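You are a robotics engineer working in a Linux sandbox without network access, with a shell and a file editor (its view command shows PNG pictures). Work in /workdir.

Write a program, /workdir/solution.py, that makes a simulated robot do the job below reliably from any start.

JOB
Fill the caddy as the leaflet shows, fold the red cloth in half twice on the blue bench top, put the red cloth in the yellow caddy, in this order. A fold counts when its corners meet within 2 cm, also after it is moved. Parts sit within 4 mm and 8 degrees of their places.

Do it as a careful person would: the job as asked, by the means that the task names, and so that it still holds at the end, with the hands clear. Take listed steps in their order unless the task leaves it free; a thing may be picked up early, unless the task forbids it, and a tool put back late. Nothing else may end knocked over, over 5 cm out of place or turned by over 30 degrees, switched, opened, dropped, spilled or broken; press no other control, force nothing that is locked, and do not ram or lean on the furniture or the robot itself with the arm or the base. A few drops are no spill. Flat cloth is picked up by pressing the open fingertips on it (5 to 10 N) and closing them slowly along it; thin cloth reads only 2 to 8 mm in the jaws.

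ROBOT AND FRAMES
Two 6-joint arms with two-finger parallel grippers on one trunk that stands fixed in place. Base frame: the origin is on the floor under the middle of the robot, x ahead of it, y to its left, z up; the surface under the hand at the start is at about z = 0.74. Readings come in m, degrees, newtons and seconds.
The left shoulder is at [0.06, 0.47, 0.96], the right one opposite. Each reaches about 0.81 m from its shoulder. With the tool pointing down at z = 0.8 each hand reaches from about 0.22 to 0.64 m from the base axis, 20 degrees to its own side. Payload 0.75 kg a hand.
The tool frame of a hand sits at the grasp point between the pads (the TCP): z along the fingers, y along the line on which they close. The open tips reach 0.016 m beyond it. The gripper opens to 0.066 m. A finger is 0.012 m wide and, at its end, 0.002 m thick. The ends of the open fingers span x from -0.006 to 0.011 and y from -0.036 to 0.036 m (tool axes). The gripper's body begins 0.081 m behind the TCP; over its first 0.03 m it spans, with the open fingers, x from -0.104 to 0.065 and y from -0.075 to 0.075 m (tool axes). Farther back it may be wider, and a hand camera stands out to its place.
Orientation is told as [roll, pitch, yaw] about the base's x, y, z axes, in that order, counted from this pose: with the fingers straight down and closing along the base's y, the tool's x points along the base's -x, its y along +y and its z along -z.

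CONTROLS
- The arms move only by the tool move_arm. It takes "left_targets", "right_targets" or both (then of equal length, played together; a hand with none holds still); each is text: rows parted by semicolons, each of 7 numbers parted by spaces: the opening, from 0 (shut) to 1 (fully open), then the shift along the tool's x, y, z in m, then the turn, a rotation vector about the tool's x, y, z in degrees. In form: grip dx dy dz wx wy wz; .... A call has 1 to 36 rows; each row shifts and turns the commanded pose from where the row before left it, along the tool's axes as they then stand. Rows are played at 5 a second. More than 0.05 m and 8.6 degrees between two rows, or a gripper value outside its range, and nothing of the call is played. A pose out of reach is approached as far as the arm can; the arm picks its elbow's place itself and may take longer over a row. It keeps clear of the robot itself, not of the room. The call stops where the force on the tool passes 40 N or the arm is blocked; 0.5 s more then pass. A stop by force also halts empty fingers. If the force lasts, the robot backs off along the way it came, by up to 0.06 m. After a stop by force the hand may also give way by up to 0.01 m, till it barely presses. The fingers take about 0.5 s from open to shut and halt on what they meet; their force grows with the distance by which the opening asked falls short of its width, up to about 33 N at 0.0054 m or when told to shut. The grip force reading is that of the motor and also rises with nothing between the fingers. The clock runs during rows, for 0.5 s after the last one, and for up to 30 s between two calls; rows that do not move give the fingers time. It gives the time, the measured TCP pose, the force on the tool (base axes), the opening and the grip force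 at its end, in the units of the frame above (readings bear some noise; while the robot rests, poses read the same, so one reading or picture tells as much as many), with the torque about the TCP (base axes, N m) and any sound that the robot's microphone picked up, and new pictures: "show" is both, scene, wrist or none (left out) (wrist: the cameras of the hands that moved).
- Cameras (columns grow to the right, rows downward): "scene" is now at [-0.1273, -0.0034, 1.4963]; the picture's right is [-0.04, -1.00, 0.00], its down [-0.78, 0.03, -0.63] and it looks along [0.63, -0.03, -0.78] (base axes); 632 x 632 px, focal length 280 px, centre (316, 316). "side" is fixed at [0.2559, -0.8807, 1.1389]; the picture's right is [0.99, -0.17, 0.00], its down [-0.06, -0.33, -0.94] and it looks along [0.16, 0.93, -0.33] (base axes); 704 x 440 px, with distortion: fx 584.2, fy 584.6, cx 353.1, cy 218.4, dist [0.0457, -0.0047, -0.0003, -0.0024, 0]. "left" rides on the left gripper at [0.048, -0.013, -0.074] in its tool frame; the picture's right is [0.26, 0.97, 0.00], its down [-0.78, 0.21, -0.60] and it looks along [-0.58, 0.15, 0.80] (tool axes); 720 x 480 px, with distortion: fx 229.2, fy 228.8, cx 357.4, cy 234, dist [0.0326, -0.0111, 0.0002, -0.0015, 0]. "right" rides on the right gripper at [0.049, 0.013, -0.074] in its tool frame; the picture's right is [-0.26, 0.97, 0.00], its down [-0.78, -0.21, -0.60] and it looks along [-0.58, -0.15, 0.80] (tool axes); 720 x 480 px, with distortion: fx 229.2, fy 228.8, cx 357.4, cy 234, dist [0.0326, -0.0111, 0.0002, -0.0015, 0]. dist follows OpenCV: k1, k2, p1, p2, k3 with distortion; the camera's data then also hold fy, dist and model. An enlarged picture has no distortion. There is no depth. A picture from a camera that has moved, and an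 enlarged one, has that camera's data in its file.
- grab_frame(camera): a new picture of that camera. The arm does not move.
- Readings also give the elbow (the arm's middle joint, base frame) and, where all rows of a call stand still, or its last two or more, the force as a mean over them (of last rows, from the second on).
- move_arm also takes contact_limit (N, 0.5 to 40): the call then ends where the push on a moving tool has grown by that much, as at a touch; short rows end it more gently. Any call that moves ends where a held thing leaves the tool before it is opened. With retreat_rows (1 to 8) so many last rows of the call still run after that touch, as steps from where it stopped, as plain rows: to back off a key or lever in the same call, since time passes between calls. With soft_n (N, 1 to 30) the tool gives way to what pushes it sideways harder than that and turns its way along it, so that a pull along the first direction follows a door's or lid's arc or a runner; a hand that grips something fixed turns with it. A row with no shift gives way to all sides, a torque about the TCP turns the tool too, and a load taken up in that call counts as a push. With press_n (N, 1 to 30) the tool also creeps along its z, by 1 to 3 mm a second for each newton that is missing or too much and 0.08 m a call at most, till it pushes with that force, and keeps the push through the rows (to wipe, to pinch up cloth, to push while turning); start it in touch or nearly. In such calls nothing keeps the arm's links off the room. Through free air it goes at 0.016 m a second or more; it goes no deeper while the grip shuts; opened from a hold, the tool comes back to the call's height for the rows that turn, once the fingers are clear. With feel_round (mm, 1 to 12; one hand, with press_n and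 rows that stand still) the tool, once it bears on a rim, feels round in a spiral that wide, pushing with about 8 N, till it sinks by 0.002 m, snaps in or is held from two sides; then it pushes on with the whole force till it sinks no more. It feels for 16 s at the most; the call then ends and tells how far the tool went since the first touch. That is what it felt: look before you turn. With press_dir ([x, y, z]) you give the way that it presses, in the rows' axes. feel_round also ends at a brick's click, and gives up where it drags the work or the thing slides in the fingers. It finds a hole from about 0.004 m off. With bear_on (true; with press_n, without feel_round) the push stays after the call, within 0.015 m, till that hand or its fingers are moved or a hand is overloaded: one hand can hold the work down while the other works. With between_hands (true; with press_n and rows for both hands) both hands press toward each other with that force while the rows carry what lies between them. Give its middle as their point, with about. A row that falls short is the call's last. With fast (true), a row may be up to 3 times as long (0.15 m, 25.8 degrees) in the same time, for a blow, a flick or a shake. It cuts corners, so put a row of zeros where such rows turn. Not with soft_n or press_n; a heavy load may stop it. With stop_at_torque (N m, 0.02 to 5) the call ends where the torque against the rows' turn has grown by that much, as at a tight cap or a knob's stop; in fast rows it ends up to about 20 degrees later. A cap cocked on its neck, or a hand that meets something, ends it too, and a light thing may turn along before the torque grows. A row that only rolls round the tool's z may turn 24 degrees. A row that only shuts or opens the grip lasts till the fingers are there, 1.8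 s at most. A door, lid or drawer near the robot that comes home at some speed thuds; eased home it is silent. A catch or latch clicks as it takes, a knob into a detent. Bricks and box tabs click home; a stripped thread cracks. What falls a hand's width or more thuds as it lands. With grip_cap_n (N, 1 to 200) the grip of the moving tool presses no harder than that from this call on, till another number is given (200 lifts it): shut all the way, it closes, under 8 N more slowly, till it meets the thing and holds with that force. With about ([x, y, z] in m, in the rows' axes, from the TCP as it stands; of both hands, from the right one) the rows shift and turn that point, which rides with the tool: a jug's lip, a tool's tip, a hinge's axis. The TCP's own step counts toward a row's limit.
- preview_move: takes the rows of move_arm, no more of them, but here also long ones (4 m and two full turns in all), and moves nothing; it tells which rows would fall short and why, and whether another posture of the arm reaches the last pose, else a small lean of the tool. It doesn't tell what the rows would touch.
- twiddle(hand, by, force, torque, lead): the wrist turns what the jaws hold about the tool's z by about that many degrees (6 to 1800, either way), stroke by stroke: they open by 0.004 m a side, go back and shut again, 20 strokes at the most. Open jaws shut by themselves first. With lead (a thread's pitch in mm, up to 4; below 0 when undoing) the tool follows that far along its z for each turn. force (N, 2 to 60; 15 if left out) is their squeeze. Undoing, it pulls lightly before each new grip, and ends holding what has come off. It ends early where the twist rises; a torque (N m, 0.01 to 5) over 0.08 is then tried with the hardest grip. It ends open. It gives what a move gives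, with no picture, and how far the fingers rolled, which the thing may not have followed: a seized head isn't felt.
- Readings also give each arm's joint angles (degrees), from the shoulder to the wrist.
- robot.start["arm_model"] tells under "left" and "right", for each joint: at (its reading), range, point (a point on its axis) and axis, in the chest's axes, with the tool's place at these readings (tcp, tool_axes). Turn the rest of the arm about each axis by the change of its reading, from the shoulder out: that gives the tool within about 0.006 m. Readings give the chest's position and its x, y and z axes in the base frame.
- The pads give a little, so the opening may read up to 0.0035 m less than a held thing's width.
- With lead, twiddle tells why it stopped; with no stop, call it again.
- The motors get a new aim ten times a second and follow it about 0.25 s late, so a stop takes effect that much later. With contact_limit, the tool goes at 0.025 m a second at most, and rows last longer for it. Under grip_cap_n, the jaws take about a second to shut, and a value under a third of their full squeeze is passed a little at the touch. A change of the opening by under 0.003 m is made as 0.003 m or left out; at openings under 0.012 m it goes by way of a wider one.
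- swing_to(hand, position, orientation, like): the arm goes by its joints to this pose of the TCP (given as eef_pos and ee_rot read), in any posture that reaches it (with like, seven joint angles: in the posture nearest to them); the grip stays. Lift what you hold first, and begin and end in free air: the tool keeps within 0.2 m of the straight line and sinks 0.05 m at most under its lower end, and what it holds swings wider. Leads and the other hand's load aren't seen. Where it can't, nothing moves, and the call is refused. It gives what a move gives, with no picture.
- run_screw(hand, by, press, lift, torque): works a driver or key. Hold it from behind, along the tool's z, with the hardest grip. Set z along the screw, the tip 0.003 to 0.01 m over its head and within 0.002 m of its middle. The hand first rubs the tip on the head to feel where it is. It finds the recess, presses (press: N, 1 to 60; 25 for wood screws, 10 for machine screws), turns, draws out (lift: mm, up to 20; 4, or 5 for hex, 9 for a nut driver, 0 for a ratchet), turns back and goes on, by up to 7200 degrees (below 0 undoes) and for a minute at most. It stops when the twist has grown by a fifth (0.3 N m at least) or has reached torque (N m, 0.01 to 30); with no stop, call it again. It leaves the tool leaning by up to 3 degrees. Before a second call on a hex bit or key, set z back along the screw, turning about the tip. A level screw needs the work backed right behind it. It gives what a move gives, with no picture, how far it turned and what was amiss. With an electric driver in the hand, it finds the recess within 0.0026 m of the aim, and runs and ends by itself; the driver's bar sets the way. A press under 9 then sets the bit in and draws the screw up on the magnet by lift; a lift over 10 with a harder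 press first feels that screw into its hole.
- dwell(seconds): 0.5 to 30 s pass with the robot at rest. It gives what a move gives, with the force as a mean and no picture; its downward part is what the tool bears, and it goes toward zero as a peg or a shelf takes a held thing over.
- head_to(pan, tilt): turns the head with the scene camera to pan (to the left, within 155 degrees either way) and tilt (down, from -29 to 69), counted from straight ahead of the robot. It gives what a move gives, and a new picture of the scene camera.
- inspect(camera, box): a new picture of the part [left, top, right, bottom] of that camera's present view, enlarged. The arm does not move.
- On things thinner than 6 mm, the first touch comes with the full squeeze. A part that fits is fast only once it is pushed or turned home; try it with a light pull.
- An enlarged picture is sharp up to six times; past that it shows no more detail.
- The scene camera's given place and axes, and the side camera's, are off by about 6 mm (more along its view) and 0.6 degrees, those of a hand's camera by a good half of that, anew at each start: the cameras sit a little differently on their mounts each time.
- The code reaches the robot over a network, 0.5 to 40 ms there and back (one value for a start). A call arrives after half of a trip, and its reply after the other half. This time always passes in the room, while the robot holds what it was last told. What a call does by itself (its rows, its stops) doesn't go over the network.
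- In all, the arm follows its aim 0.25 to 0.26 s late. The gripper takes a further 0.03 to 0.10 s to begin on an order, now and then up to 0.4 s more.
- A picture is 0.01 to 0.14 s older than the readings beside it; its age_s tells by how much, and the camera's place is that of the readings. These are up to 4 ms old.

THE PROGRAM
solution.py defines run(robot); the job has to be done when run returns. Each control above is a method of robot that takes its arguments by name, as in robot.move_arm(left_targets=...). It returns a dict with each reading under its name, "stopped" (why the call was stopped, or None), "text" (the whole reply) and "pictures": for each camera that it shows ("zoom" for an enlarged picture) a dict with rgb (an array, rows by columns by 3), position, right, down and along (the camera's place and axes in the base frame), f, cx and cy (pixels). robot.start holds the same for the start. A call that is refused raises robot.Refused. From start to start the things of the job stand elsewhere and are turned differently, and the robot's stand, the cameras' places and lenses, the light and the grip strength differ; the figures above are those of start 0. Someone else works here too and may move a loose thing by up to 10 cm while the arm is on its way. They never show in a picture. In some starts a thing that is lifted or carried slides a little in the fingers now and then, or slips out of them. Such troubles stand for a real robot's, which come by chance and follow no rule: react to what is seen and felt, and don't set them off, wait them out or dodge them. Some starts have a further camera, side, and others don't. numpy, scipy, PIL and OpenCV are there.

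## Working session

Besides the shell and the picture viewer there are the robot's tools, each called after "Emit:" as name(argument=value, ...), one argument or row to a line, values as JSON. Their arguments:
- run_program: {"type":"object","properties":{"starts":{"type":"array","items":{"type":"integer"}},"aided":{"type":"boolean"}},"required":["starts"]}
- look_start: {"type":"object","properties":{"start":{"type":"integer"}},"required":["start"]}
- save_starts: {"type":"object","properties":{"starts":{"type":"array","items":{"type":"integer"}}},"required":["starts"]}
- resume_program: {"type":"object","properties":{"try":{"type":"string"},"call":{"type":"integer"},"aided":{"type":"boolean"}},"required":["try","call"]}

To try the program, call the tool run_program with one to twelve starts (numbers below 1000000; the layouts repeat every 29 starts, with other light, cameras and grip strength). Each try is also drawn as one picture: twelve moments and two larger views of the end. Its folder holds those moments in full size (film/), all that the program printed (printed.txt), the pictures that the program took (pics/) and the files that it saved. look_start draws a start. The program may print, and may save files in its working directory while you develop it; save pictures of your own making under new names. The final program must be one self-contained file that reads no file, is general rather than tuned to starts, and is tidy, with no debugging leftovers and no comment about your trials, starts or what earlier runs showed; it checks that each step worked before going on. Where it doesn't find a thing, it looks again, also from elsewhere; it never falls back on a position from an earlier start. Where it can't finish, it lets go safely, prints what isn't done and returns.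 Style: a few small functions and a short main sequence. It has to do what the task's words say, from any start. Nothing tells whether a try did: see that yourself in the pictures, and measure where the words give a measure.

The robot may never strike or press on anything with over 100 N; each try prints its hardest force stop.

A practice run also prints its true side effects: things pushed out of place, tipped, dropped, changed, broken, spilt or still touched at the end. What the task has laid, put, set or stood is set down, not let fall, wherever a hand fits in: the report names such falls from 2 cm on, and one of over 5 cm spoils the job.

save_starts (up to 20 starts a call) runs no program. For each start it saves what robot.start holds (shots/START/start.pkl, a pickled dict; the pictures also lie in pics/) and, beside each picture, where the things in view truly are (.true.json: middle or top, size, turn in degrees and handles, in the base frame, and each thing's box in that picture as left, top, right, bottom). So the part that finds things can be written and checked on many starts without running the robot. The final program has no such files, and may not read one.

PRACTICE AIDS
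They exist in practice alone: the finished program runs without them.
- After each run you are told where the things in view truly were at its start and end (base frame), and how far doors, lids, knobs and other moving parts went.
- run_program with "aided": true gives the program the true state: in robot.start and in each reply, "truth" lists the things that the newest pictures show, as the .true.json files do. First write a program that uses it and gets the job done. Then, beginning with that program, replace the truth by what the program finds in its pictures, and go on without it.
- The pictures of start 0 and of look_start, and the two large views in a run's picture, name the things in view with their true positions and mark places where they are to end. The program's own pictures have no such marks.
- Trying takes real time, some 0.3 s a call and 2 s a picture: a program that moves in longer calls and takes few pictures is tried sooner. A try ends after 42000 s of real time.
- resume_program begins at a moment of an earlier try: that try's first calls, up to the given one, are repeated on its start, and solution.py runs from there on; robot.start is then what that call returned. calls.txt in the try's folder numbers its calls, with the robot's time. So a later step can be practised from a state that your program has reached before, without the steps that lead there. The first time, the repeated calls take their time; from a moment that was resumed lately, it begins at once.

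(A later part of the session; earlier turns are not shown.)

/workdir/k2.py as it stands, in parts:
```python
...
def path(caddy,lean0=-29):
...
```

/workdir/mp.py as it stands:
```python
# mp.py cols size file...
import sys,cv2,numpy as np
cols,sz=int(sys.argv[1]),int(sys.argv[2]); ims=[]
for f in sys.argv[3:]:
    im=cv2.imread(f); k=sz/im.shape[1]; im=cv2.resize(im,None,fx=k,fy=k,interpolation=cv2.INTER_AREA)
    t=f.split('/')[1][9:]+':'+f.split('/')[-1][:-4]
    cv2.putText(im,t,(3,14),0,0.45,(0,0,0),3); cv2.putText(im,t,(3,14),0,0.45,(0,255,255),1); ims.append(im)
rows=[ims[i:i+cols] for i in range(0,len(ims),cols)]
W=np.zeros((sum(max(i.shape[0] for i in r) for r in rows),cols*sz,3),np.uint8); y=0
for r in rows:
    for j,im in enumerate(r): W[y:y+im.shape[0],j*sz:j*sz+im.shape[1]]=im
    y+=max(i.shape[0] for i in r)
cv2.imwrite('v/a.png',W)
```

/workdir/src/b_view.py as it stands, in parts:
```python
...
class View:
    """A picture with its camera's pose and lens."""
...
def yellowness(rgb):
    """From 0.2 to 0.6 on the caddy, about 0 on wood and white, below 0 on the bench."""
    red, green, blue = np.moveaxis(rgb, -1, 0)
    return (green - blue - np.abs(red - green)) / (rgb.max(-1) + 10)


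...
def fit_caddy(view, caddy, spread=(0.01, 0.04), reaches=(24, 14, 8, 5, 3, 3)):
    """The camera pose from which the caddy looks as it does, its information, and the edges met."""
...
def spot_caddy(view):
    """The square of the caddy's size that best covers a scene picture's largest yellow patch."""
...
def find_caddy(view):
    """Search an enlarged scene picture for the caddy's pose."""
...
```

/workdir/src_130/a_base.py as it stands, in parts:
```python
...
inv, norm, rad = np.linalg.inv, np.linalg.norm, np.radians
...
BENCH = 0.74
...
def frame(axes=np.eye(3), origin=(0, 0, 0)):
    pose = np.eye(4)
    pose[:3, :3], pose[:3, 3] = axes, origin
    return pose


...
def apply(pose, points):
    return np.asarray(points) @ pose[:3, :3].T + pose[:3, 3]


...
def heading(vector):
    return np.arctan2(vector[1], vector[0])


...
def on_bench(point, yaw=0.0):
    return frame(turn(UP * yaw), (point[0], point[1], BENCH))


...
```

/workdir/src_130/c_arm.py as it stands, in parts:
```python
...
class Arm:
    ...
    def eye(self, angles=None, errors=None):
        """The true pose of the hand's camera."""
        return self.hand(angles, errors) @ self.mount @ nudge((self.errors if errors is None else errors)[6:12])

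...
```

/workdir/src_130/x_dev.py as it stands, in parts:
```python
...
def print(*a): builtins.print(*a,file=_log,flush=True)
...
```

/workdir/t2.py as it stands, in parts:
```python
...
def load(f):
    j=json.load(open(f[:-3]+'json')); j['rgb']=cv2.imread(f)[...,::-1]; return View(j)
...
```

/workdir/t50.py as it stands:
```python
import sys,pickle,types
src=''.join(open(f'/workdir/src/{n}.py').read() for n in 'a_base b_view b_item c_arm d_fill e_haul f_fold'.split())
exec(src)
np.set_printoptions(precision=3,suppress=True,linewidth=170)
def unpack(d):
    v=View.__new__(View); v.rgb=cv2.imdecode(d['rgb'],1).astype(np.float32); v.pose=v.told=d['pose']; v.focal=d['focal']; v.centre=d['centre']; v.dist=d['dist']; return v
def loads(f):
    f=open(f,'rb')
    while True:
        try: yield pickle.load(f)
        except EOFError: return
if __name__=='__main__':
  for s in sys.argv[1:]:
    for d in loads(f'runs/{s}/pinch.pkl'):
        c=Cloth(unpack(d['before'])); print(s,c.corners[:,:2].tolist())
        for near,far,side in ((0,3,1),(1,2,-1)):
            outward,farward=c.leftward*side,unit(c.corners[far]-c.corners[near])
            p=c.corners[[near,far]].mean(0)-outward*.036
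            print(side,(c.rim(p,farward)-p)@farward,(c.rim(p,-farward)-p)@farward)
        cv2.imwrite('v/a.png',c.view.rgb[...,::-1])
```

Emit:
run_program(
  starts=[240,241,242,243,244,245,246,247,248,249,250,236],
  aided=true,
)

```text
start 240: the program ran to its end; ended at 897 s after 749 calls; force stops 6, the hardest at 56 N; side effects: none; picture: runs/134_start240/film.png
truly, at the start (base frame, m): red capped bottle middle [0.301, -0.214, 0.782], turned -134.0 degrees; green capped bottle middle [0.348, 0.022, 0.782], turned -23.0 degrees; blue capped bottle middle [0.331, -0.366, 0.782], turned 43.0 degrees; purple capped bottle middle [0.292, -0.295, 0.782], turned -166.0 degrees; small spirit bottle middle [0.321, -0.09, 0.785], turned 96.0 degrees; thermometer case middle [0.649, 0.074, 0.807], turned -92.0 degrees; black labelling marker middle [0.65, 0.122, 0.807], turned -92.0 degrees; red cloth middle [0.459, 0.298, 0.741], its own corners [[0.291, 0.485, 0.741], [0.32, 0.103, 0.742], [0.618, 0.117, 0.741], [0.589, 0.498, 0.741]], 100% lying open; blue bench top top [0.61, 0.155, 0.74], turned -90.0 degrees; yellow caddy top [0.575, -0.189, 0.745], turned -130.0 degrees; yellow caddy middle [0.557, -0.21, 0.757], turned -130.0 degrees
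truly, at the end (base frame, m): red capped bottle middle [0.442, -0.29, 0.787], turned -102.0 degrees; green capped bottle middle [0.489, -0.289, 0.787], turned -10.0 degrees; blue capped bottle middle [0.535, -0.288, 0.787], turned 84.0 degrees; purple capped bottle middle [0.583, -0.287, 0.787], turned -143.0 degrees; small spirit bottle middle [0.621, -0.285, 0.789], turned 106.0 degrees; thermometer case middle [0.65, -0.266, 0.807], turned -61.0 degrees; black labelling marker middle [0.651, -0.301, 0.807], turned -122.0 degrees; red cloth middle [0.54, -0.158, 0.752], its own corners [[0.608, -0.071, 0.751], [0.603, -0.071, 0.746], [0.615, -0.07, 0.746], [0.604, -0.07, 0.75]], 27% lying open; blue bench top top [0.61, 0.155, 0.74], turned -90.0 degrees; yellow caddy top [0.538, -0.159, 0.745], turned -89.0 degrees; blue cool pack middle [0.36, -0.855, 0.748], turned -6.0 degrees

start 241: the program ran to its end; ended at 795 s after 703 calls; force stops 0; side effects: none; picture: runs/134_start241/film.png
truly, at the start (base frame, m): red capped bottle middle [0.308, -0.341, 0.782], turned 22.0 degrees; green capped bottle middle [0.327, -0.114, 0.782], turned 60.0 degrees; blue capped bottle middle [0.295, -0.469, 0.782], turned -121.0 degrees; purple capped bottle middle [0.396, -0.117, 0.782], turned -16.0 degrees; small spirit bottle middle [0.231, -0.137, 0.785], turned 102.0 degrees; thermometer case middle [0.635, -0.163, 0.807], turned -106.0 degrees; black labelling marker middle [0.648, -0.116, 0.807], turned -106.0 degrees; red cloth middle [0.41, 0.104, 0.741], its own corners [[0.246, 0.295, 0.741], [0.266, -0.088, 0.742], [0.565, -0.081, 0.741], [0.545, 0.301, 0.741]], 100% lying open; blue bench top top [0.56, 0.005, 0.74], turned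 -90.0 degrees; yellow caddy top [0.524, -0.359, 0.745], turned 179.0 degrees; yellow caddy middle [0.496, -0.358, 0.757], turned 179.0 degrees; pen stand middle [0.642, -0.14, 0.755], turned -106.0 degrees
truly, at the end (base frame, m): red capped bottle middle [0.404, -0.225, 0.787], turned 15.0 degrees; green capped bottle middle [0.396, -0.273, 0.787], turned 48.0 degrees; blue capped bottle middle [0.387, -0.317, 0.787], turned -107.0 degrees; purple capped bottle middle [0.381, -0.365, 0.787], turned -67.0 degrees; small spirit bottle middle [0.373, -0.4, 0.789], turned 44.0 degrees; thermometer case middle [0.385, -0.434, 0.807], turned -111.0 degrees; black labelling marker middle [0.351, -0.427, 0.807], turned -147.0 degrees; red cloth middle [0.517, -0.352, 0.753], its own corners [[0.585, -0.438, 0.752], [0.588, -0.431, 0.746], [0.584, -0.441, 0.748], [0.584, -0.435, 0.75]], 26% lying open; blue bench top top [0.56, 0.005, 0.74], turned -90.0 degrees; yellow caddy top [0.513, -0.344, 0.745], turned 170.0 degrees

start 242: the program ran to its end; ended at 750 s after 670 calls; force stops 0; side effects: none; picture: runs/134_start242/film.png
truly, at the start (base frame, m): red capped bottle middle [0.289, -0.432, 0.782], turned -123.0 degrees; green capped bottle middle [0.248, -0.049, 0.782], turned 91.0 degrees; blue capped bottle middle [0.25, -0.113, 0.782], turned 57.0 degrees; purple capped bottle middle [0.268, -0.302, 0.782], turned 114.0 degrees; small spirit bottle middle [0.303, -0.028, 0.785], turned 63.0 degrees; thermometer case middle [0.599, -0.004, 0.807], turned -94.0 degrees; black labelling marker middle [0.602, 0.044, 0.807], turned -94.0 degrees; red cloth middle [0.41, 0.204, 0.741], its own corners [[0.246, 0.395, 0.741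], [0.266, 0.012, 0.742], [0.565, 0.019, 0.741], [0.545, 0.401, 0.741]], 100% lying open; blue bench top top [0.56, 0.105, 0.74], turned -90.0 degrees; yellow caddy top [0.455, -0.172, 0.745], turned -90.0 degrees; yellow caddy middle [0.455, -0.2, 0.757], turned -90.0 degrees; pen stand middle [0.601, 0.02, 0.755], turned -94.0 degrees
truly, at the end (base frame, m): red capped bottle middle [0.366, -0.309, 0.787], turned -99.0 degrees; green capped bottle middle [0.414, -0.308, 0.787], turned 44.0 degrees; blue capped bottle middle [0.461, -0.307, 0.787], turned 16.0 degrees; purple capped bottle middle [0.508, -0.306, 0.787], turned 95.0 degrees; small spirit bottle middle [0.545, -0.305, 0.789], turned 65.0 degrees; thermometer case middle [0.575, -0.287, 0.807], turned -100.0 degrees; black labelling marker middle [0.575, -0.322, 0.808], turned -144.0 degrees; red cloth middle [0.462, -0.179, 0.753], its own corners [[0.538, -0.101, 0.752], [0.53, -0.098, 0.746], [0.546, -0.099, 0.746], [0.532, -0.099, 0.75]], 27% lying open; blue bench top top [0.56, 0.105, 0.74], turned -90.0 degrees; yellow caddy top [0.463, -0.178, 0.745], turned -89.0 degrees; blue cool pack middle [0.31, -0.905, 0.748], turned -6.0 degrees

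start 243: the program ran to its end; ended at 723 s after 616 calls; force stops 0; side effects: none; picture: runs/134_start243/film.png
truly, at the start (base frame, m): red capped bottle middle [0.441, -0.057, 0.782], turned 107.0 degrees; green capped bottle middle [0.527, -0.088, 0.782], turned 82.0 degrees; blue capped bottle middle [0.258, -0.264, 0.782], turned -56.0 degrees; purple capped bottle middle [0.278, -0.095, 0.782], turned -170.0 degrees; small spirit bottle middle [0.366, -0.072, 0.785], turned -2.0 degrees; thermometer case middle [0.599, -0.009, 0.807], turned -98.0 degrees; black labelling marker middle [0.605, 0.039, 0.807], turned -98.0 degrees; red cloth middle [0.384, 0.208, 0.741], its own corners [[0.218, 0.397, 0.741], [0.242, 0.015, 0.742], [0.54, 0.025, 0.741], [0.517, 0.406, 0.741]], 100% lying open; blue bench top top [0.56, 0.105, 0.74], turned -90.0 degrees; yellow caddy top [0.48, -0.325, 0.745], turned 110.0 degrees; yellow caddy middle [0.471, -0.299, 0.757], turned 110.0 degrees; pen stand middle [0.602, 0.015, 0.755], turned -98.0 degrees
truly, at the end (base frame, m): red capped bottle middle [0.55, -0.193, 0.787], turned 127.0 degrees; green capped bottle middle [0.505, -0.205, 0.787], turned 116.0 degrees; blue capped bottle middle [0.459, -0.214, 0.787], turned -122.0 degrees; purple capped bottle middle [0.413, -0.226, 0.787], turned 161.0 degrees; small spirit bottle middle [0.377, -0.235, 0.789], turned -10.0 degrees; thermometer case middle [0.353, -0.261, 0.807], turned -100.0 degrees; black labelling marker middle [0.343, -0.228, 0.807], turned -132.0 degrees; red cloth middle [0.494, -0.342, 0.753], its own corners [[0.428, -0.431, 0.752], [0.428, -0.427, 0.746], [0.42, -0.432, 0.747], [0.431, -0.429, 0.75]],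 27% lying open; blue bench top top [0.56, 0.105, 0.74], turned -90.0 degrees; yellow caddy top [0.485, -0.341, 0.745], turned 104.0 degrees; blue cool pack middle [0.31, -0.905, 0.748], turned -6.0 degrees

start 244: the program ran to its end; ended at 632 s after 567 calls; force stops 0; side effects: none; picture: runs/134_start244/film.png
truly, at the start (base frame, m): red capped bottle middle [0.269, -0.446, 0.782], turned -63.0 degrees; green capped bottle middle [0.274, -0.356, 0.782], turned -107.0 degrees; blue capped bottle middle [0.263, -0.554, 0.782], turned -49.0 degrees; purple capped bottle middle [0.42, -0.227, 0.782], turned 9.0 degrees; small spirit bottle middle [0.35, -0.222, 0.785], turned 122.0 degrees; thermometer case middle [0.643, -0.229, 0.807], turned -94.0 degrees; black labelling marker middle [0.646, -0.181, 0.807], turned -94.0 degrees; red cloth middle [0.415, 0.072, 0.741], its own corners [[0.259, 0.269, 0.741], [0.263, -0.113, 0.742], [0.562, -0.119, 0.741], [0.558, 0.263, 0.741]], 100% lying open; blue bench top top [0.56, -0.095, 0.74], turned -90.0 degrees; yellow caddy top [0.467, -0.477, 0.745], turned 75.0 degrees; yellow caddy middle [0.474, -0.45, 0.757], turned 75.0 degrees; leaflet middle [0.682, 0.089, 0.873], turned -89.0 degrees; pen stand middle [0.645, -0.205, 0.755], turned -94.0 degrees
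truly, at the end (base frame, m): red capped bottle middle [0.603, -0.406, 0.787], turned -37.0 degrees; green capped bottle middle [0.559, -0.39, 0.787], turned -93.0 degrees; blue capped bottle middle [0.515, -0.374, 0.787], turned 15.0 degrees; purple capped bottle middle [0.471, -0.357, 0.787], turned -6.0 degrees; small spirit bottle middle [0.436, -0.345, 0.789], turned 97.0 degrees; thermometer case middle [0.401, -0.35, 0.807], turned -99.0 degrees; black labelling marker middle [0.413, -0.317, 0.808], turned -140.0 degrees; red cloth middle [0.473, -0.492, 0.751], its own corners [[0.365, -0.53, 0.751], [0.378, -0.544, 0.746], [0.368, -0.537, 0.748], [0.375, -0.54, 0.75]], 27% lying open; blue bench top top [0.56, -0.095, 0.74], turned -90.0 degrees; yellow caddy top [0.466, -0.492, 0.745], turned 70.0 degrees; yellow caddy middle [0.476, -0.465, 0.757], turned 70.0 degrees

start 245: the program ran to its end; ended at 772 s after 664 calls; force stops 0; side effects: none; picture: runs/134_start245/film.png
truly, at the start (base frame, m): red capped bottle middle [0.283, -0.189, 0.782], turned -89.0 degrees; green capped bottle middle [0.312, -0.008, 0.782], turned -150.0 degrees; blue capped bottle middle [0.361, -0.354, 0.782], turned -113.0 degrees; purple capped bottle middle [0.32, -0.129, 0.782], turned 176.0 degrees; small spirit bottle middle [0.489, 0.02, 0.785], turned 104.0 degrees; thermometer case middle [0.65, 0.046, 0.807], turned -92.0 degrees; black labelling marker middle [0.651, 0.094, 0.807], turned -92.0 degrees; red cloth middle [0.447, 0.284, 0.741], its own corners [[0.285, 0.476, 0.741], [0.302, 0.094, 0.742], [0.6, 0.098, 0.741], [0.583, 0.479, 0.741]], 100% lying open; blue bench top top [0.61, 0.155, 0.74], turned -90.0 degrees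; yellow caddy top [0.505, -0.122, 0.745], turned -90.0 degrees; yellow caddy middle [0.505, -0.15, 0.757], turned -90.0 degrees; pen stand middle [0.651, 0.07, 0.755], turned -92.0 degrees
truly, at the end (base frame, m): red capped bottle middle [0.413, -0.24, 0.787], turned -97.0 degrees; green capped bottle middle [0.459, -0.236, 0.787], turned -174.0 degrees; blue capped bottle middle [0.506, -0.232, 0.787], turned -95.0 degrees; purple capped bottle middle [0.553, -0.226, 0.787], turned 158.0 degrees; small spirit bottle middle [0.59, -0.223, 0.789], turned 138.0 degrees; thermometer case middle [0.618, -0.203, 0.807], turned -153.0 degrees; black labelling marker middle [0.621, -0.238, 0.808], turned -119.0 degrees; red cloth middle [0.507, -0.103, 0.751], its own corners [[0.574, -0.017, 0.751], [0.569, -0.014, 0.746], [0.581, -0.015, 0.746], [0.573, -0.018, 0.749]], 28% lying open; blue bench top top [0.61, 0.155, 0.74], turned -90.0 degrees; yellow caddy top [0.499, -0.103, 0.745], turned -85.0 degrees; blue cool pack middle [0.36, -0.855, 0.748], turned -6.0 degrees

start 246: the program ran to its end; ended at 684 s after 617 calls; force stops 0; side effects: none; picture: runs/134_start246/film.png
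truly, at the start (base frame, m): red capped bottle middle [0.285, -0.339, 0.782], turned -99.0 degrees; green capped bottle middle [0.22, -0.378, 0.782], turned 176.0 degrees; blue capped bottle middle [0.285, -0.238, 0.782], turned -159.0 degrees; purple capped bottle middle [0.408, -0.484, 0.782], turned 85.0 degrees; small spirit bottle middle [0.252, -0.16, 0.785], turned 67.0 degrees; thermometer case middle [0.606, -0.09, 0.807], turned -92.0 degrees; black labelling marker middle [0.608, -0.042, 0.807], turned -92.0 degrees; red cloth middle [0.387, 0.146, 0.741], its own corners [[0.242, 0.352, 0.741], [0.225, -0.031, 0.742], [0.523, -0.053, 0.741], [0.54, 0.328, 0.741]], 100% lying open; blue bench top top [0.56, 0.005, 0.74], turned -90.0 degrees; yellow caddy top [0.455, -0.272, 0.745], turned -90.0 degrees; yellow caddy middle [0.455, -0.3, 0.757], turned -90.0 degrees; pen stand middle [0.607, -0.066, 0.755], turned -92.0 degrees; leaflet middle [0.76, 0.035, 0.873], turned -87.0 degrees
truly, at the end (base frame, m): red capped bottle middle [0.363, -0.42, 0.787], turned -115.0 degrees; green capped bottle middle [0.41, -0.418, 0.787], turned 159.0 degrees; blue capped bottle middle [0.457, -0.415, 0.787], turned 174.0 degrees; purple capped bottle middle [0.504, -0.412, 0.787], turned 99.0 degrees; small spirit bottle middle [0.541, -0.411, 0.789], turned -30.0 degrees; thermometer case middle [0.571, -0.392, 0.807], turned -130.0 degrees; black labelling marker middle [0.573, -0.426, 0.807], turned -92.0 degrees; red cloth middle [0.457, -0.291, 0.753], its own corners [[0.527, -0.206, 0.752], [0.521, -0.207, 0.746], [0.535, -0.204, 0.746], [0.528, -0.203, 0.751]], 27% lying open; blue bench top top [0.56, 0.005, 0.74], turned -90.0 degrees; yellow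 caddy top [0.456, -0.287, 0.745], turned -87.0 degrees

start 247: the program ran to its end; ended at 640 s after 579 calls; force stops 0; side effects: none; picture: runs/134_start247/film.png
truly, at the start (base frame, m): red capped bottle middle [0.269, -0.39, 0.782], turned 78.0 degrees; green capped bottle middle [0.504, -0.156, 0.782], turned 27.0 degrees; blue capped bottle middle [0.258, -0.124, 0.782], turned -127.0 degrees; purple capped bottle middle [0.266, -0.27, 0.782], turned -100.0 degrees; small spirit bottle middle [0.333, -0.142, 0.785], turned -177.0 degrees; thermometer case middle [0.601, -0.099, 0.807], turned -97.0 degrees; black labelling marker middle [0.606, -0.051, 0.807], turned -97.0 degrees; red cloth middle [0.405, 0.165, 0.741], its own corners [[0.226, 0.342, 0.741], [0.277, -0.037, 0.742], [0.574, -0.007, 0.741], [0.524, 0.372, 0.741]], 100% lying open; blue bench top top [0.56, 0.005, 0.74], turned -90.0 degrees; yellow caddy top [0.47, -0.416, 0.745], turned 52.0 degrees; yellow caddy middle [0.487, -0.394, 0.757], turned 52.0 degrees; pen stand middle [0.603, -0.075, 0.755], turned -97.0 degrees; leaflet middle [0.771, 0.074, 0.873], turned -85.0 degrees
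truly, at the end (base frame, m): red capped bottle middle [0.627, -0.372, 0.787], turned 89.0 degrees; green capped bottle middle [0.59, -0.343, 0.787], turned 26.0 degrees; blue capped bottle middle [0.552, -0.314, 0.787], turned -157.0 degrees; purple capped bottle middle [0.516, -0.284, 0.787], turned -121.0 degrees; small spirit bottle middle [0.485, -0.261, 0.789], turned 161.0 degrees; thermometer case middle [0.451, -0.256, 0.807], turned -98.0 degrees; black labelling marker middle [0.472, -0.229, 0.808], turned -117.0 degrees; red cloth middle [0.48, -0.414, 0.753], its own corners [[0.367, -0.421, 0.752], [0.374, -0.426, 0.746], [0.365, -0.418, 0.747], [0.372, -0.422, 0.75]], 26% lying open; blue bench top top [0.56, 0.005, 0.74], turned -90.0 degrees; yellow caddy top [0.469, -0.411, 0.745], turned 52.0 degrees

start 248: the program ran to its end; ended at 701 s after 607 calls; force stops 0; side effects: none; picture: runs/134_start248/film.png
truly, at the start (base frame, m): red capped bottle middle [0.245, -0.377, 0.782], turned -179.0 degrees; green capped bottle middle [0.29, -0.186, 0.782], turned -55.0 degrees; blue capped bottle middle [0.268, -0.467, 0.782], turned 67.0 degrees; purple capped bottle middle [0.285, -0.256, 0.782], turned -70.0 degrees; small spirit bottle middle [0.296, -0.33, 0.785], turned 51.0 degrees; thermometer case middle [0.594, -0.124, 0.807], turned -88.0 degrees; black labelling marker middle [0.593, -0.076, 0.807], turned -88.0 degrees; red cloth middle [0.383, 0.118, 0.741], its own corners [[0.239, 0.324, 0.741], [0.221, -0.058, 0.742], [0.518, -0.081, 0.741], [0.537, 0.3, 0.741]], 100% lying open; blue bench top top [0.56, 0.005, 0.74], turned -90.0 degrees; yellow caddy top [0.521, -0.32, 0.745], turned -121.0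 degrees; yellow caddy middle [0.507, -0.344, 0.757], turned -121.0 degrees; pen stand middle [0.593, -0.1, 0.755], turned -88.0 degrees; leaflet middle [0.765, 0.106, 0.873], turned -94.0 degrees
truly, at the end (base frame, m): red capped bottle middle [0.379, -0.382, 0.787], turned 163.0 degrees; green capped bottle middle [0.42, -0.405, 0.787], turned -86.0 degrees; blue capped bottle middle [0.461, -0.428, 0.787], turned 74.0 degrees; purple capped bottle middle [0.502, -0.452, 0.787], turned -106.0 degrees; small spirit bottle middle [0.535, -0.469, 0.789], turned 53.0 degrees; thermometer case middle [0.569, -0.468, 0.807], turned -159.0 degrees; black labelling marker middle [0.552, -0.499, 0.808], turned -130.0 degrees; red cloth middle [0.528, -0.318, 0.753], its own corners [[0.636, -0.28, 0.752], [0.629, -0.285, 0.746], [0.636, -0.288, 0.748], [0.63, -0.283, 0.75]], 26% lying open; blue bench top top [0.56, 0.005, 0.74], turned -90.0 degrees; yellow caddy top [0.527, -0.318, 0.745], turned -119.0 degrees

start 249: the program ran to its end; ended at 749 s after 656 calls; force stops 0; side effects: none; picture: runs/134_start249/film.png
truly, at the start (base frame, m): red capped bottle middle [0.284, -0.278, 0.782], turned 172.0 degrees; green capped bottle middle [0.231, 0.011, 0.782], turned -156.0 degrees; blue capped bottle middle [0.329, -0.41, 0.782], turned 44.0 degrees; purple capped bottle middle [0.265, -0.171, 0.782], turned 130.0 degrees; small spirit bottle middle [0.48, -0.023, 0.785], turned 166.0 degrees; thermometer case middle [0.608, 0.017, 0.807], turned -90.0 degrees; black labelling marker middle [0.608, 0.065, 0.807], turned -90.0 degrees; red cloth middle [0.415, 0.232, 0.741], its own corners [[0.245, 0.417, 0.741], [0.277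, 0.036, 0.742], [0.576, 0.052, 0.741], [0.544, 0.433, 0.741]], 100% lying open; blue bench top top [0.56, 0.105, 0.74], turned -90.0 degrees; yellow caddy top [0.455, -0.172, 0.745], turned -90.0 degrees; yellow caddy middle [0.455, -0.2, 0.757], turned -90.0 degrees; pen stand middle [0.608, 0.041, 0.755], turned -90.0 degrees
truly, at the end (base frame, m): red capped bottle middle [0.374, -0.302, 0.787], turned 159.0 degrees; green capped bottle middle [0.421, -0.296, 0.787], turned 136.0 degrees; blue capped bottle middle [0.467, -0.291, 0.787], turned 58.0 degrees; purple capped bottle middle [0.515, -0.287, 0.787], turned 98.0 degrees; small spirit bottle middle [0.552, -0.283, 0.789], turned 164.0 degrees; thermometer case middle [0.58, -0.262, 0.807], turned -162.0 degrees; black labelling marker middle [0.583, -0.297, 0.807], turned -140.0 degrees; red cloth middle [0.469, -0.166, 0.755], its own corners [[0.524, -0.069, 0.752], [0.518, -0.07, 0.746], [0.531, -0.071, 0.748], [0.524, -0.076, 0.75]], 26% lying open; blue bench top top [0.56, 0.105, 0.74], turned -90.0 degrees; yellow caddy top [0.46, -0.164, 0.745], turned -84.0 degrees; blue cool pack middle [0.31, -0.905, 0.748], turned -6.0 degrees

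start 250: the program ran to its end; ended at 802 s after 665 calls; force stops 0; side effects: none; picture: runs/134_start250/film.png
truly, at the start (base frame, m): red capped bottle middle [0.262, -0.442, 0.782], turned -156.0 degrees; green capped bottle middle [0.267, -0.274, 0.782], turned 77.0 degrees; blue capped bottle middle [0.276, -0.057, 0.782], turned 17.0 degrees; purple capped bottle middle [0.418, -0.019, 0.782], turned -122.0 degrees; small spirit bottle middle [0.265, -0.355, 0.785], turned -49.0 degrees; thermometer case middle [0.607, 0.036, 0.807], turned -89.0 degrees; black labelling marker middle [0.605, 0.084, 0.807], turned -89.0 degrees; red cloth middle [0.407, 0.264, 0.741], its own corners [[0.26, 0.468, 0.741], [0.247, 0.086, 0.742], [0.545, 0.067, 0.741], [0.558, 0.448, 0.741]], 100% lying open; blue bench top top [0.56, 0.105, 0.74], turned -90.0 degrees; yellow caddy top [0.531, -0.277, 0.745], turned 139.0 degrees; yellow caddy middle [0.51, -0.259, 0.757], turned 139.0 degrees
truly, at the end (base frame, m): red capped bottle middle [0.512, -0.117, 0.787], turned -165.0 degrees; green capped bottle middle [0.477, -0.15, 0.787], turned 57.0 degrees; blue capped bottle middle [0.446, -0.184, 0.787], turned -35.0 degrees; purple capped bottle middle [0.413, -0.217, 0.787], turned -149.0 degrees; small spirit bottle middle [0.387, -0.243, 0.789], turned -56.0 degrees; thermometer case middle [0.378, -0.278, 0.807], turned -145.0 degrees; black labelling marker middle [0.353, -0.252, 0.808], turned -146.0 degrees; red cloth middle [0.537, -0.276, 0.75], its own corners [[0.536, -0.389, 0.752], [0.545, -0.386, 0.746], [0.531, -0.39, 0.748], [0.539, -0.383, 0.75]], 27% lying open; blue bench top top [0.56, 0.105, 0.74], turned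 -90.0 degrees; yellow caddy top [0.533, -0.277, 0.745], turned 136.0 degrees; blue cool pack middle [0.31, -0.905, 0.748], turned -6.0 degrees

start 236: the program ran to its end; ended at 748 s after 703 calls; force stops 0; side effects: none; picture: runs/134_start236/film.png
truly, at the start (base frame, m): red capped bottle middle [0.252, -0.052, 0.782], turned -31.0 degrees; green capped bottle middle [0.256, 0.159, 0.782], turned 145.0 degrees; blue capped bottle middle [0.381, -0.259, 0.782], turned -142.0 degrees; purple capped bottle middle [0.441, 0.159, 0.782], turned 21.0 degrees; small spirit bottle middle [0.338, 0.136, 0.785], turned -162.0 degrees; thermometer case middle [0.622, 0.222, 0.807], turned -84.0 degrees; black labelling marker middle [0.617, 0.27, 0.807], turned -84.0 degrees; red cloth middle [0.404, 0.432, 0.741], its own corners [[0.226, 0.61, 0.741], [0.275, 0.23, 0.742], [0.573, 0.26, 0.741], [0.523, 0.638, 0.741]], 100% lying open; blue bench top top [0.56, 0.305, 0.74], turned -90.0 degrees; yellow caddy top [0.468, -0.044, 0.745], turned -177.0 degrees; yellow caddy middle [0.44, -0.045, 0.757], turned -177.0 degrees; pen stand middle [0.62, 0.246, 0.755], turned -84.0 degrees; leaflet middle [0.776, 0.413, 0.873], turned -86.0 degrees
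truly, at the end (base frame, m): red capped bottle middle [0.335, 0.048, 0.787], turned -27.0 degrees; green capped bottle middle [0.337, 0.001, 0.787], turned 125.0 degrees; blue capped bottle middle [0.341, -0.045, 0.787], turned -111.0 degrees; purple capped bottle middle [0.343, -0.092, 0.787], turned -18.0 degrees; small spirit bottle middle [0.344, -0.129, 0.789], turned -172.0 degrees; thermometer case middle [0.363, -0.158, 0.807], turned -153.0 degrees; black labelling marker middle [0.328, -0.161, 0.808], turned -146.0 degrees; red cloth middle [0.391, 0.369, 0.741], its own corners [[0.242, 0.57, 0.741], [0.236, 0.188, 0.742], [0.529, 0.173, 0.741], [0.54, 0.554, 0.741]], 100% lying open; blue bench top top [0.56, 0.305, 0.74], turned -90.0 degrees; yellow caddy top [0.468, -0.044, 0.745], turned -177.0 degrees; blue cool pack middle [0.31, -0.705, 0.748], turned -6.0 degrees
```

```bash
cd /workdir && python3 sm.py 134 | cut -c1-400
```

```text
236 L4 ~pu0 %re+ ~th1 ~ma1 FILL@420 <fingers don't get hold of the cloth's middle> <fingers don't get hold of the cloth's middle> <fingers don't get hold of the cloth's middle> Stopped, because the step 'first fold' doesn't work
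240 L8 ~th1 %th- ~ma1 FILL@402 {440.2 stopped in row 5 (left hand): the } {442.3 stopped in row 6 (right hand): the} Q-10/-3 f1:13/10 d[2,1] f2:11 2h turn:12 hang:15 laid:15 in:13 bay:13 3h {806.5 stopped in row 2 (right hand): the} <ped in row 2 (right hand): the force on the to> 1h {822.7 stopped in row 1 (right hand): the} <ped in row 1 (right hand): the force on the to> 1h {838.7 stopped in ro
241 L9 %bl+ ~ma1 FILL@338 {360.3 stopped in row 10 (right hand): th} Q-8/-2 f1:14/11 d[-3,-2] f2:17 4h turn:16 hang:13 laid:14 in:12 bay:12 2h bay:11 The job is done.
242 L10 ~th2 ~ma1 FILL@373 {398.3 stopped in row 2 (right hand): the} Q0/0 f1:18/18 d[0,3] f2:18 2h turn:18 hang:14 laid:15 in:14 bay:14 2h bay:16 The job is done.
243 L11 ~th1 ~ma0 FILL@371 {398.8 stopped in row 10 (right hand): th} Q0/6 f1:12/12 d[2,3] f2:11 2h turn:12 hang:12 laid:13 in:11 bay:11 1h Stopped, because the caddy isn't seen
244 L12 FILL@304 {327.6 stopped in row 10 (left hand): the} Q2/0 f1:17/14 d[-3,-6] f2:22 1h turn:22 hang:24 laid:24 in:20 bay:20 1h bay:20 The job is done.
245 L13 ~th1 ~ma1 FILL@365 {403.9 stopped in row 8 (left hand): the } Q2/5 f1:10/10 d[-1,4] f2:14 2h turn:11 hang:9 laid:9 in:9 bay:9 3h bay:12 The job is done.
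246 L14 %sp+ ~ma2 FILL@338 {364.1 stopped in row 10 (right hand): th} Q5/8 f1:11/12 d[2,-1] f2:13 2h turn:12 hang:15 laid:15 in:14 bay:14 1h bay:14 The job is done.
247 L15 ~ma1 FILL@326 {348.2 stopped in row 3 (left hand): the } {353.0 stopped in row 8 (left hand): the } Q-11/-6 f1:12/10 d[3,-1] f2:12 1h turn:10 hang:12 laid:11 in:10 bay:10 1h bay:12 The job is done.
248 L16 FILL@307 {333.1 stopped in row 10 (left hand): the} Q10/7 f1:14/11 d[7,2] f2:14 2h turn:13 hang:14 laid:15 in:11 bay:11 2h bay:10 The job is done.
249 L17 ~th0 ~ma1 %ma+ FILL@361 {399.8 stopped in row 10 (right hand): th} Q3/5 f1:10/10 d[0,3] f2:10 2h turn:9 hang:11 laid:12 in:9 bay:9 2h bay:13 The job is done.
250 L18 %re+ ~th2 {293.6 stopped in row 7 (right hand): the} <ped in row 7 (right hand): the held thing left> ~ma0 FILL@412 {452.7 stopped in row 10 (right hand): th} Q2/-2 f1:15/16 d[-4,-1] f2:18 2h turn:18 hang:19 laid:17 in:15 bay:15 2h bay:15 The job is done.
```

```bash
cd /workdir && sed -n '/SAVE laid/,$p' runs/134_start240/log.txt | grep -v '^TEXT' | cut -c1-260 | head -42; echo; tail -22 runs/134_start243/log.txt | cut -c1-250; ls runs/134_start243/pics | tail -14
```

```text
SAVE laid 739.8
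over 156 0.3
goal [ 0.553 -0.201] [np.int64(0)]
haul 0.96 12 [-0.037  0.122  0.029] [0. 0.] [ 0.444 -0.267] -15
calib right 137 [ 1.2  0.7 -0.1  0.   0.3 -0. ]
wall r t 754.3 [ 0.347 -0.009  0.765] [-1.9 -2.1 -4.  -0.6  0.4  0.3] F [-7.7, -12.0, 3.7] gap 0.0038 33.1
hauled r t 761.5 [ 0.442 -0.141  0.772] [ 1.9 -1.7  3.   0.  -0.1  1.8] F [-10.8, -9.6, -1.7] gap 0.0042 33.3
caddy [ 0.457 -0.268] -11.0 off plan [13. -2.  4.] seen [ 1. -1. -0.] [[0, 2, 0, 0], [0, 2, 0, 0], [0, 0, 0, 0], [1, 0, 0, 0], [-1, 1, 0, 0], [-1, 1, 0, 0], [0, 0, 0, 1]]
haul 0.74 14 [-0.083 -0.122  0.029] [0. 0.] [ 0.514 -0.197] -97
calib right 82 [ 1.  -1.7 -0.2  0.1 -0.1  0. ]
wall r t 778.6 [ 0.353 -0.373  0.767] [-0.4 -0.  -2.1 -0.1  0.3  0.3] F [3.3, -1.3, 6.9] gap 0.0038 33.0
hauled r t 787.8 [ 0.398 -0.097  0.773] [-4.6  3.2  4.4  0.1  0.1  2.4] F [-10.5, -9.1, 1.2] gap 0.0061 33.1
led -9 r t 789.3 [ 0.405 -0.101  0.773] [ 2.7 -1.2  3.9 -0.3 -0.2 -8.3] F [-3.1, -1.9, 0.7] gap 0.0077 33.3
caddy [ 0.532 -0.179] -88.0 off plan [18. 18.  9.] seen [ 9. -4.  0.] [[-1, 2, 0, 0], [0, 1, 0, 0], [0, 1, 0, 0], [0, 1, 0, 0], [-1, 0, 0, 0], [0, 0, 0, 0], [-1, 0, 0, 0]]
haul 0.2 11 [-0.043 -0.122  0.029] [-180.    0.] [ 0.553 -0.201] -130
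calib right 87 [ 3.6 -1.2 17.  -0.1  1.5  0.2]
STOP 806.5 stopped in row 2 (right hand): the force on the tool passed its limit at 49 N (the reading [([0.421, -0.1535, 0.7832], [-3.3, -1.7, 4.8])]
stopped in row 2 (right hand): the force on the tool passed its limit at 49 N (the readings are from after the stop); the commanded pose is now the measured one; trying again
caddy [ 0.533 -0.179] -89.0 off plan [-20.  22.  41.] seen [ 7. -3.  1.] [[-2, 0, 0, 0], [-1, 0, 0, 0], [-2, 1, 0, 0], [-1, 1, 0, 0], [-2, -2, 0, 0], [-2, -2, 0, 0], [-2, -2, 0, 0]]
haul 0.2 11 [-0.043 -0.122  0.029] [-180.    0.] [ 0.553 -0.201] -130
calib right 83 [ 3.2  0.5 12.4 -0.1  1.9  0.1]
STOP 822.7 stopped in row 1 (right hand): the force on the tool passed its limit at 56 N (the reading [([0.4233, -0.1519, 0.7834], [-1.2, -0.3, 2.5])]
stopped in row 1 (right hand): the force on the tool passed its limit at 56 N (the readings are from after the stop); the commanded pose is now the measured one; trying again
caddy [ 0.533 -0.179] -89.0 off plan [-20.  22.  41.] seen [ 6. -2.  1.] [[-2, 0, 0, 0], [-1, 0, 0, 0], [-2, 1, 0, 0], [-2, 1, 0, 0], [-2, -2, 0, 0], [-2, -2, 0, 0], [-2, -2, 0, 0]]
haul 0.2 11 [-0.043 -0.122  0.029] [-180.    0.] [ 0.553 -0.201] -130
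calib right 88 [ 5.2 -0.4 10.9 -0.   2.   0. ]
STOP 838.7 stopped in row 4 (right hand): the force on the tool passed its limit at 45 N (the reading [([0.4239, -0.1552, 0.7836], [-2.3, -1.4, 5.2])]
stopped in row 4 (right hand): the force on the tool passed its limit at 45 N (the readings are from after the stop); the commanded pose is now the measured one; trying again
caddy [ 0.534 -0.179] -89.0 off plan [-19.  22.  41.] seen [ 6. -2.  1.] [[-1, 0, 0, 0], [0, 0, 0, 0], [-1, 1, 0, 0], [-1, 1, 0, 0], [-2, -2, 0, 0], [-1, -2, 0, 0], [-2, -2, 0, 0]]
haul 0.2 11 [-0.043 -0.122  0.029] [-180.    0.] [ 0.553 -0.201] -130
calib right 84 [ 6.  -1.   8.4  0.1  1.8 -0.1]
STOP 854.3 stopped in row 3 (right hand): the force on the tool passed its limit at 45 N (the reading [([0.426, -0.1538, 0.7834], [-2.1, -1.2, 5.0])]
stopped in row 3 (right hand): the force on the tool passed its limit at 45 N (the readings are from after the stop); the commanded pose is now the measured one; trying again
caddy [ 0.534 -0.178] -89.0 off plan [-19.  23.  41.] seen [ 6. -3.  1.] [[-1, 1, 0, 0], [0, 1, 0, 0], [-1, 1, 0, 0], [-1, 1, 0, 0], [-2, -1, 0, 0], [-1, -1, 0, 0], [-2, -2, 0, 0]]
haul 0.2 11 [-0.043 -0.122  0.029] [-180.    0.] [ 0.553 -0.201] -130
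calib right 87 [ 7.1  0.3  8.3  0.   1.9 -0.2]
STOP 869.8 stopped in row 3 (right hand): the force on the tool passed its limit at 45 N (the reading [([0.4246, -0.1549, 0.7834], [-2.2, -1.3, 4.7])]
stopped in row 3 (right hand): the force on the tool passed its limit at 45 N (the readings are from after the stop); the commanded pose is now the measured one; trying again
caddy [ 0.534 -0.178] -89.0 off plan [-19.  23.  41.] seen [ 6. -3.  1.] [[-1, 1, 0, 0], [0, 1, 0, 0], [-1, 1, 0, 0], [-1, 1, 0, 0], [-2, -1, 0, 0], [-1, -1, 0, 0], [-2, -2, 0, 0]]
haul 0.2 11 [-0.043 -0.122  0.029] [-180.    0.] [ 0.553 -0.201] -130
calib right 84 [ 7.2 -0.3  7.4  0.1  1.7 -0.1]
STOP 886.0 stopped in row 4 (right hand): the force on the tool passed its limit at 47 N (the reading [([0.4264, -0.1542, 0.7834], [-2.7, -2.4, 5.1])]

over 166 0.5
goal [ 0.473 -0.301] [np.int64(0)]
haul 0.28 19 [-0.037  0.122  0.029] [0. 0.] [ 0.473 -0.301] 110
calib right 147 [-1.  -0.7  1.8  0.1 -0.  -0.1]
wall r t 691.2 [ 0.342 -0.004  0.767] [ 1.9 -1.8 -1.7 -0.2  0.1  0.1] F [-1.8, -1.2, 6.3] gap 0.0036 33.3
hauled r t 703.1 [ 0.374 -0.378  0.773] [ 2.9  0.5  3.8  0.1  0.1 -2.6] F [-6.6, -2.5, 0.3] gap 0.0072 33.4
led 15 r t 704.7 [ 0.37  -0.38   0.771] [-1.4 -2.1  2.1 -0.2  0.2 13.8] F [6.1, -0.6, -8.7] gap 0.0084 33.1
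Traceback (most recent call last):
  File "solution.py", line 1994, in run
    step(cell)
    ~~~~^^^^^^
  File "solution.py", line 1973, in put_away
    haul(cell, [home], 0.026)
    ~~~~^^^^^^^^^^^^^^^^^^^^^
  File "solution.py", line 1385, in haul
    survey(cell)
    ~~~~~~^^^^^^
  File "solution.py", line 914, in survey
    raise Trouble("the caddy isn't seen")
<run_path>.Trouble: the caddy isn't seen

Stopped, because the caddy isn't seen. Not done: put the cloth in the caddy, check it all.
642_right.json
642_right.png
653_scene.json
653_scene.png
654_zoom.json
654_zoom.png
655_scene.json
655_scene.png
656_zoom.json
656_zoom.png
657_scene.json
657_scene.png
658_zoom.json
658_zoom.png
```

```bash
cd /workdir && grep -n 'inspect\|grab_frame\|head_to' runs/134_start240/calls.txt | awk '$2>785 && $2<825' | cut -c1-120; ls runs/134_start240/pics | grep png | tail -22 | tr '\n' ' '
```

```text
678:678 796.8 s head_to
679:679 796.8 s inspect
682:682 802.1 s grab_frame
690:690 813.1 s head_to
691:691 813.1 s inspect
694:694 818.5 s grab_frame
709_zoom.png 712_right.png 723_scene.png 724_zoom.png 727_right.png 735_scene.png 736_zoom.png 739_right.png 747_scene.png 748_zoom.png 751_right.png 758_scene.png 759_zoom.png 762_right.png 769_scene.png 770_zoom.png 773_right.png 780_scene.png 781_zoom.png 784_right.png 791_scene.png 792_zoom.png 
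```

```bash
cd /workdir && python3 mp.py 3 500 runs/134_start240/pics/{724_zoom,727_right,792_zoom}.png runs/134_start243/pics/{653_scene,654_zoom,656_zoom}.png
```

```text
(no output)
```

View /workdir/v/a.png

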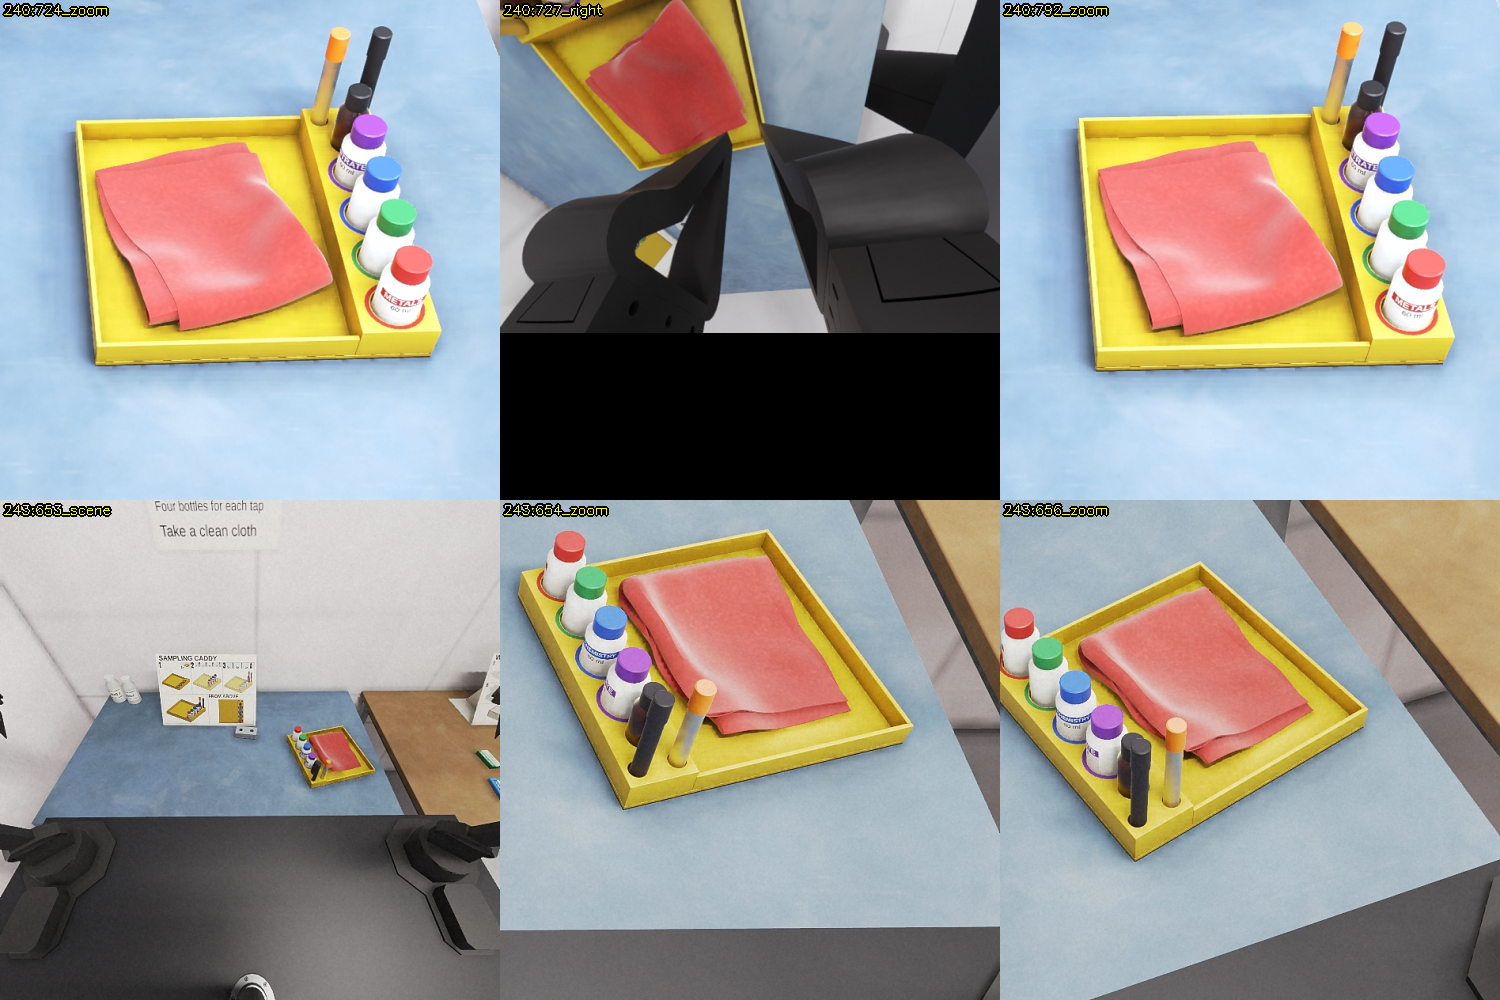

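```bash
cd /workdir && cat runs/{110,115,117,121,134}_*/log.txt | grep '^caddy' | grep -o 'seen \[[^]]*\]' | tr -d '[]' | awk '{printf "%d ", sqrt($2*$2+$3*$3)+.5}' | tr ' ' '\n' | sort -n | uniq -c | tr '\n' ';'; echo; cat > t71.py <<'E'
from t50 import *
import json,glob,os
from PIL import Image
from multiprocessing import Pool
def pic(f):
    d=json.load(open(f+'.json')); d['rgb']=np.array(Image.open(f+'.png').convert('RGB')); return View(d)
def pairs():
  for run in ('115','117','121','122','134'):
    for d in sorted(glob.glob(f'runs/{run}_*')):
        fs=sorted((f[:-4] for f in glob.glob(d+'/pics/*.png')),key=lambda f:int(os.path.basename(f).split('_')[0]))
        for a,b in zip(fs,fs[1:]):
            if a.endswith('scene') and b.endswith('zoom') and abs(json.load(open(a+'.json'))['along'][1])<.05 and not os.path.basename(a).startswith('000'): yield a,b
def one(ab):
    a,b=ab; va,vb=pic(a),pic(b); sa,sb=spot_caddy(va),spot_caddy(vb)
    try:
        seen=find_caddy(vb); met=fit_caddy(vb,seen,(.002,.003))[2].sum()
    except Trouble: seen,met=None,0
    return dict(a=a,b=b,sa=sa,sb=sb,seen=seen,met=met)
if __name__=='__main__':
    P=list(pairs()); print(len(P)); R=Pool(2).map(one,P); pickle.dump(R,open('surveys.pkl','wb'))
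E
time timeout 570 python3 t71.py
```

```text
     37 0;     96 1;     37 2;     14 3;     21 4;     12 5;     10 6;      9 7;      1 8;      1 10;
174
real	4m45.794s
user	6m18.500s
sys	0m30.189s
```

```bash
cd /workdir && cat > t72.py <<'E'
from t71 import *
R=pickle.load(open('surveys.pkl','rb'))
print('met',sorted(int(r['met']) for r in R)[:30])
def spot2(view,hull=True,red=False):
    m=yellowness(view.rgb) > 0.17
    outline, squares = view.outline(m, BENCH + 0.015), []
    if hull: outline=outline[cv2.convexHull(np.float32(outline[:,:2]),returnPoints=False)[:,0]]
    for yaw in rad(np.arange(0, 90, 1.5)):
        plan = on_bench(outline.mean(0), yaw) @ frame(origin=(-0.32, -0.32, 0))
        top = cv2.fillPoly(np.zeros((160, 160), np.float32), [np.int32(apply(inv(plan), outline)[:, :2] / 0.004 + 0.5)], 1)
        _, score, _, place = cv2.minMaxLoc(cv2.blur(top, (57, 57)) + cv2.blur(top, (65, 65)) - cv2.blur(top, (75, 75)))
        squares.append((score, yaw, *apply(plan, np.r_[place, 0] * 0.004)))
    _, yaw, *point = max(squares)
    return on_bench(point, yaw)
def e(s,t): return round(1e3*norm((s-t)[:2,3])),abs(round((np.degrees(heading(s[:,0])-heading(t[:,0]))+45)%90-45))
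o=[]
for r in R:
    t=r['seen']
    if t is None: print(r['b'],r['sa'][:2,3],r['sb'][:2,3],spot2(pic(r['a']))[:2,3],spot2(pic(r['b']))[:2,3]); continue
    o.append(e(r['sa'],t)+e(r['sb'],t)+e(spot2(pic(r['a'])),t)+e(spot2(pic(r['b'])),t))
print(np.percentile(o,[50,90,97,100],axis=0))
E
python3 t72.py
```

```text
met [0, 153, 155, 157, 160, 160, 160, 162, 164, 164, 165, 166, 168, 169, 169, 171, 171, 172, 172, 172, 174, 174, 174, 175, 176, 176, 176, 177, 177, 177]
runs/134_start243/pics/654_zoom [ 0.423 -0.347] [ 0.419 -0.344] [ 0.478 -0.314] [ 0.478 -0.312]
[[ 24.     1.    23.     1.    10.     1.    11.     1.  ]
 [ 40.8    2.    38.8    2.    18.     3.8   17.     2.  ]
 [ 53.84   7.52  46.84   3.    24.68   6.    19.84   3.  ]
 [111.    41.    58.    10.    89.    31.    35.     6.  ]]
```

```bash
cd /workdir && cat > t73.py <<'E'
from t71 import *
R=pickle.load(open('surveys.pkl','rb')); o=[]
for d,g in itertools.groupby(R,lambda r:r['a'].split('/pics')[0]):
    g=[r for r in g if r['seen'] is not None]
    if '122_' in d: continue
    s=g[0]['seen']; E=on_bench(s[:3,3],heading(s[:,0]))@inv(s); t0=pic(g[0]['a']).told
    T=[np.array(l.split('[')[1].split(']')[0].split(),float) for l in open(d+'/log.txt') if l.startswith('caddy')]
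    for r in g[1:] if T else []:
        t=pic(r['a']).told; Ek=t@inv(t0)@E@t0@inv(t)
        s=Ek@r['seen']; eye=(Ek@t)[:3,3]; p=eye+(s[:3,3]-eye)*(BENCH-eye[2])/(s[2,3]-eye[2])
        k=np.argmin([norm(p[:2]-x) for x in T]); o.append([norm(s[:2,3]-T[k]),norm(p[:2]-T[k]),abs(s[2,3]-BENCH),np.degrees(np.arccos(s[2,2]))/1e3])
print(len(o),np.percentile(o,[50,90,97,100],axis=0)*1e3)
E
python3 t73.py
```

```text
79 [[  4.051   1.314   4.003   0.516]
 [  8.407   8.75    8.151   1.007]
 [ 22.179  19.898   8.98    1.175]
 [204.104 197.495  13.185   1.355]]
```

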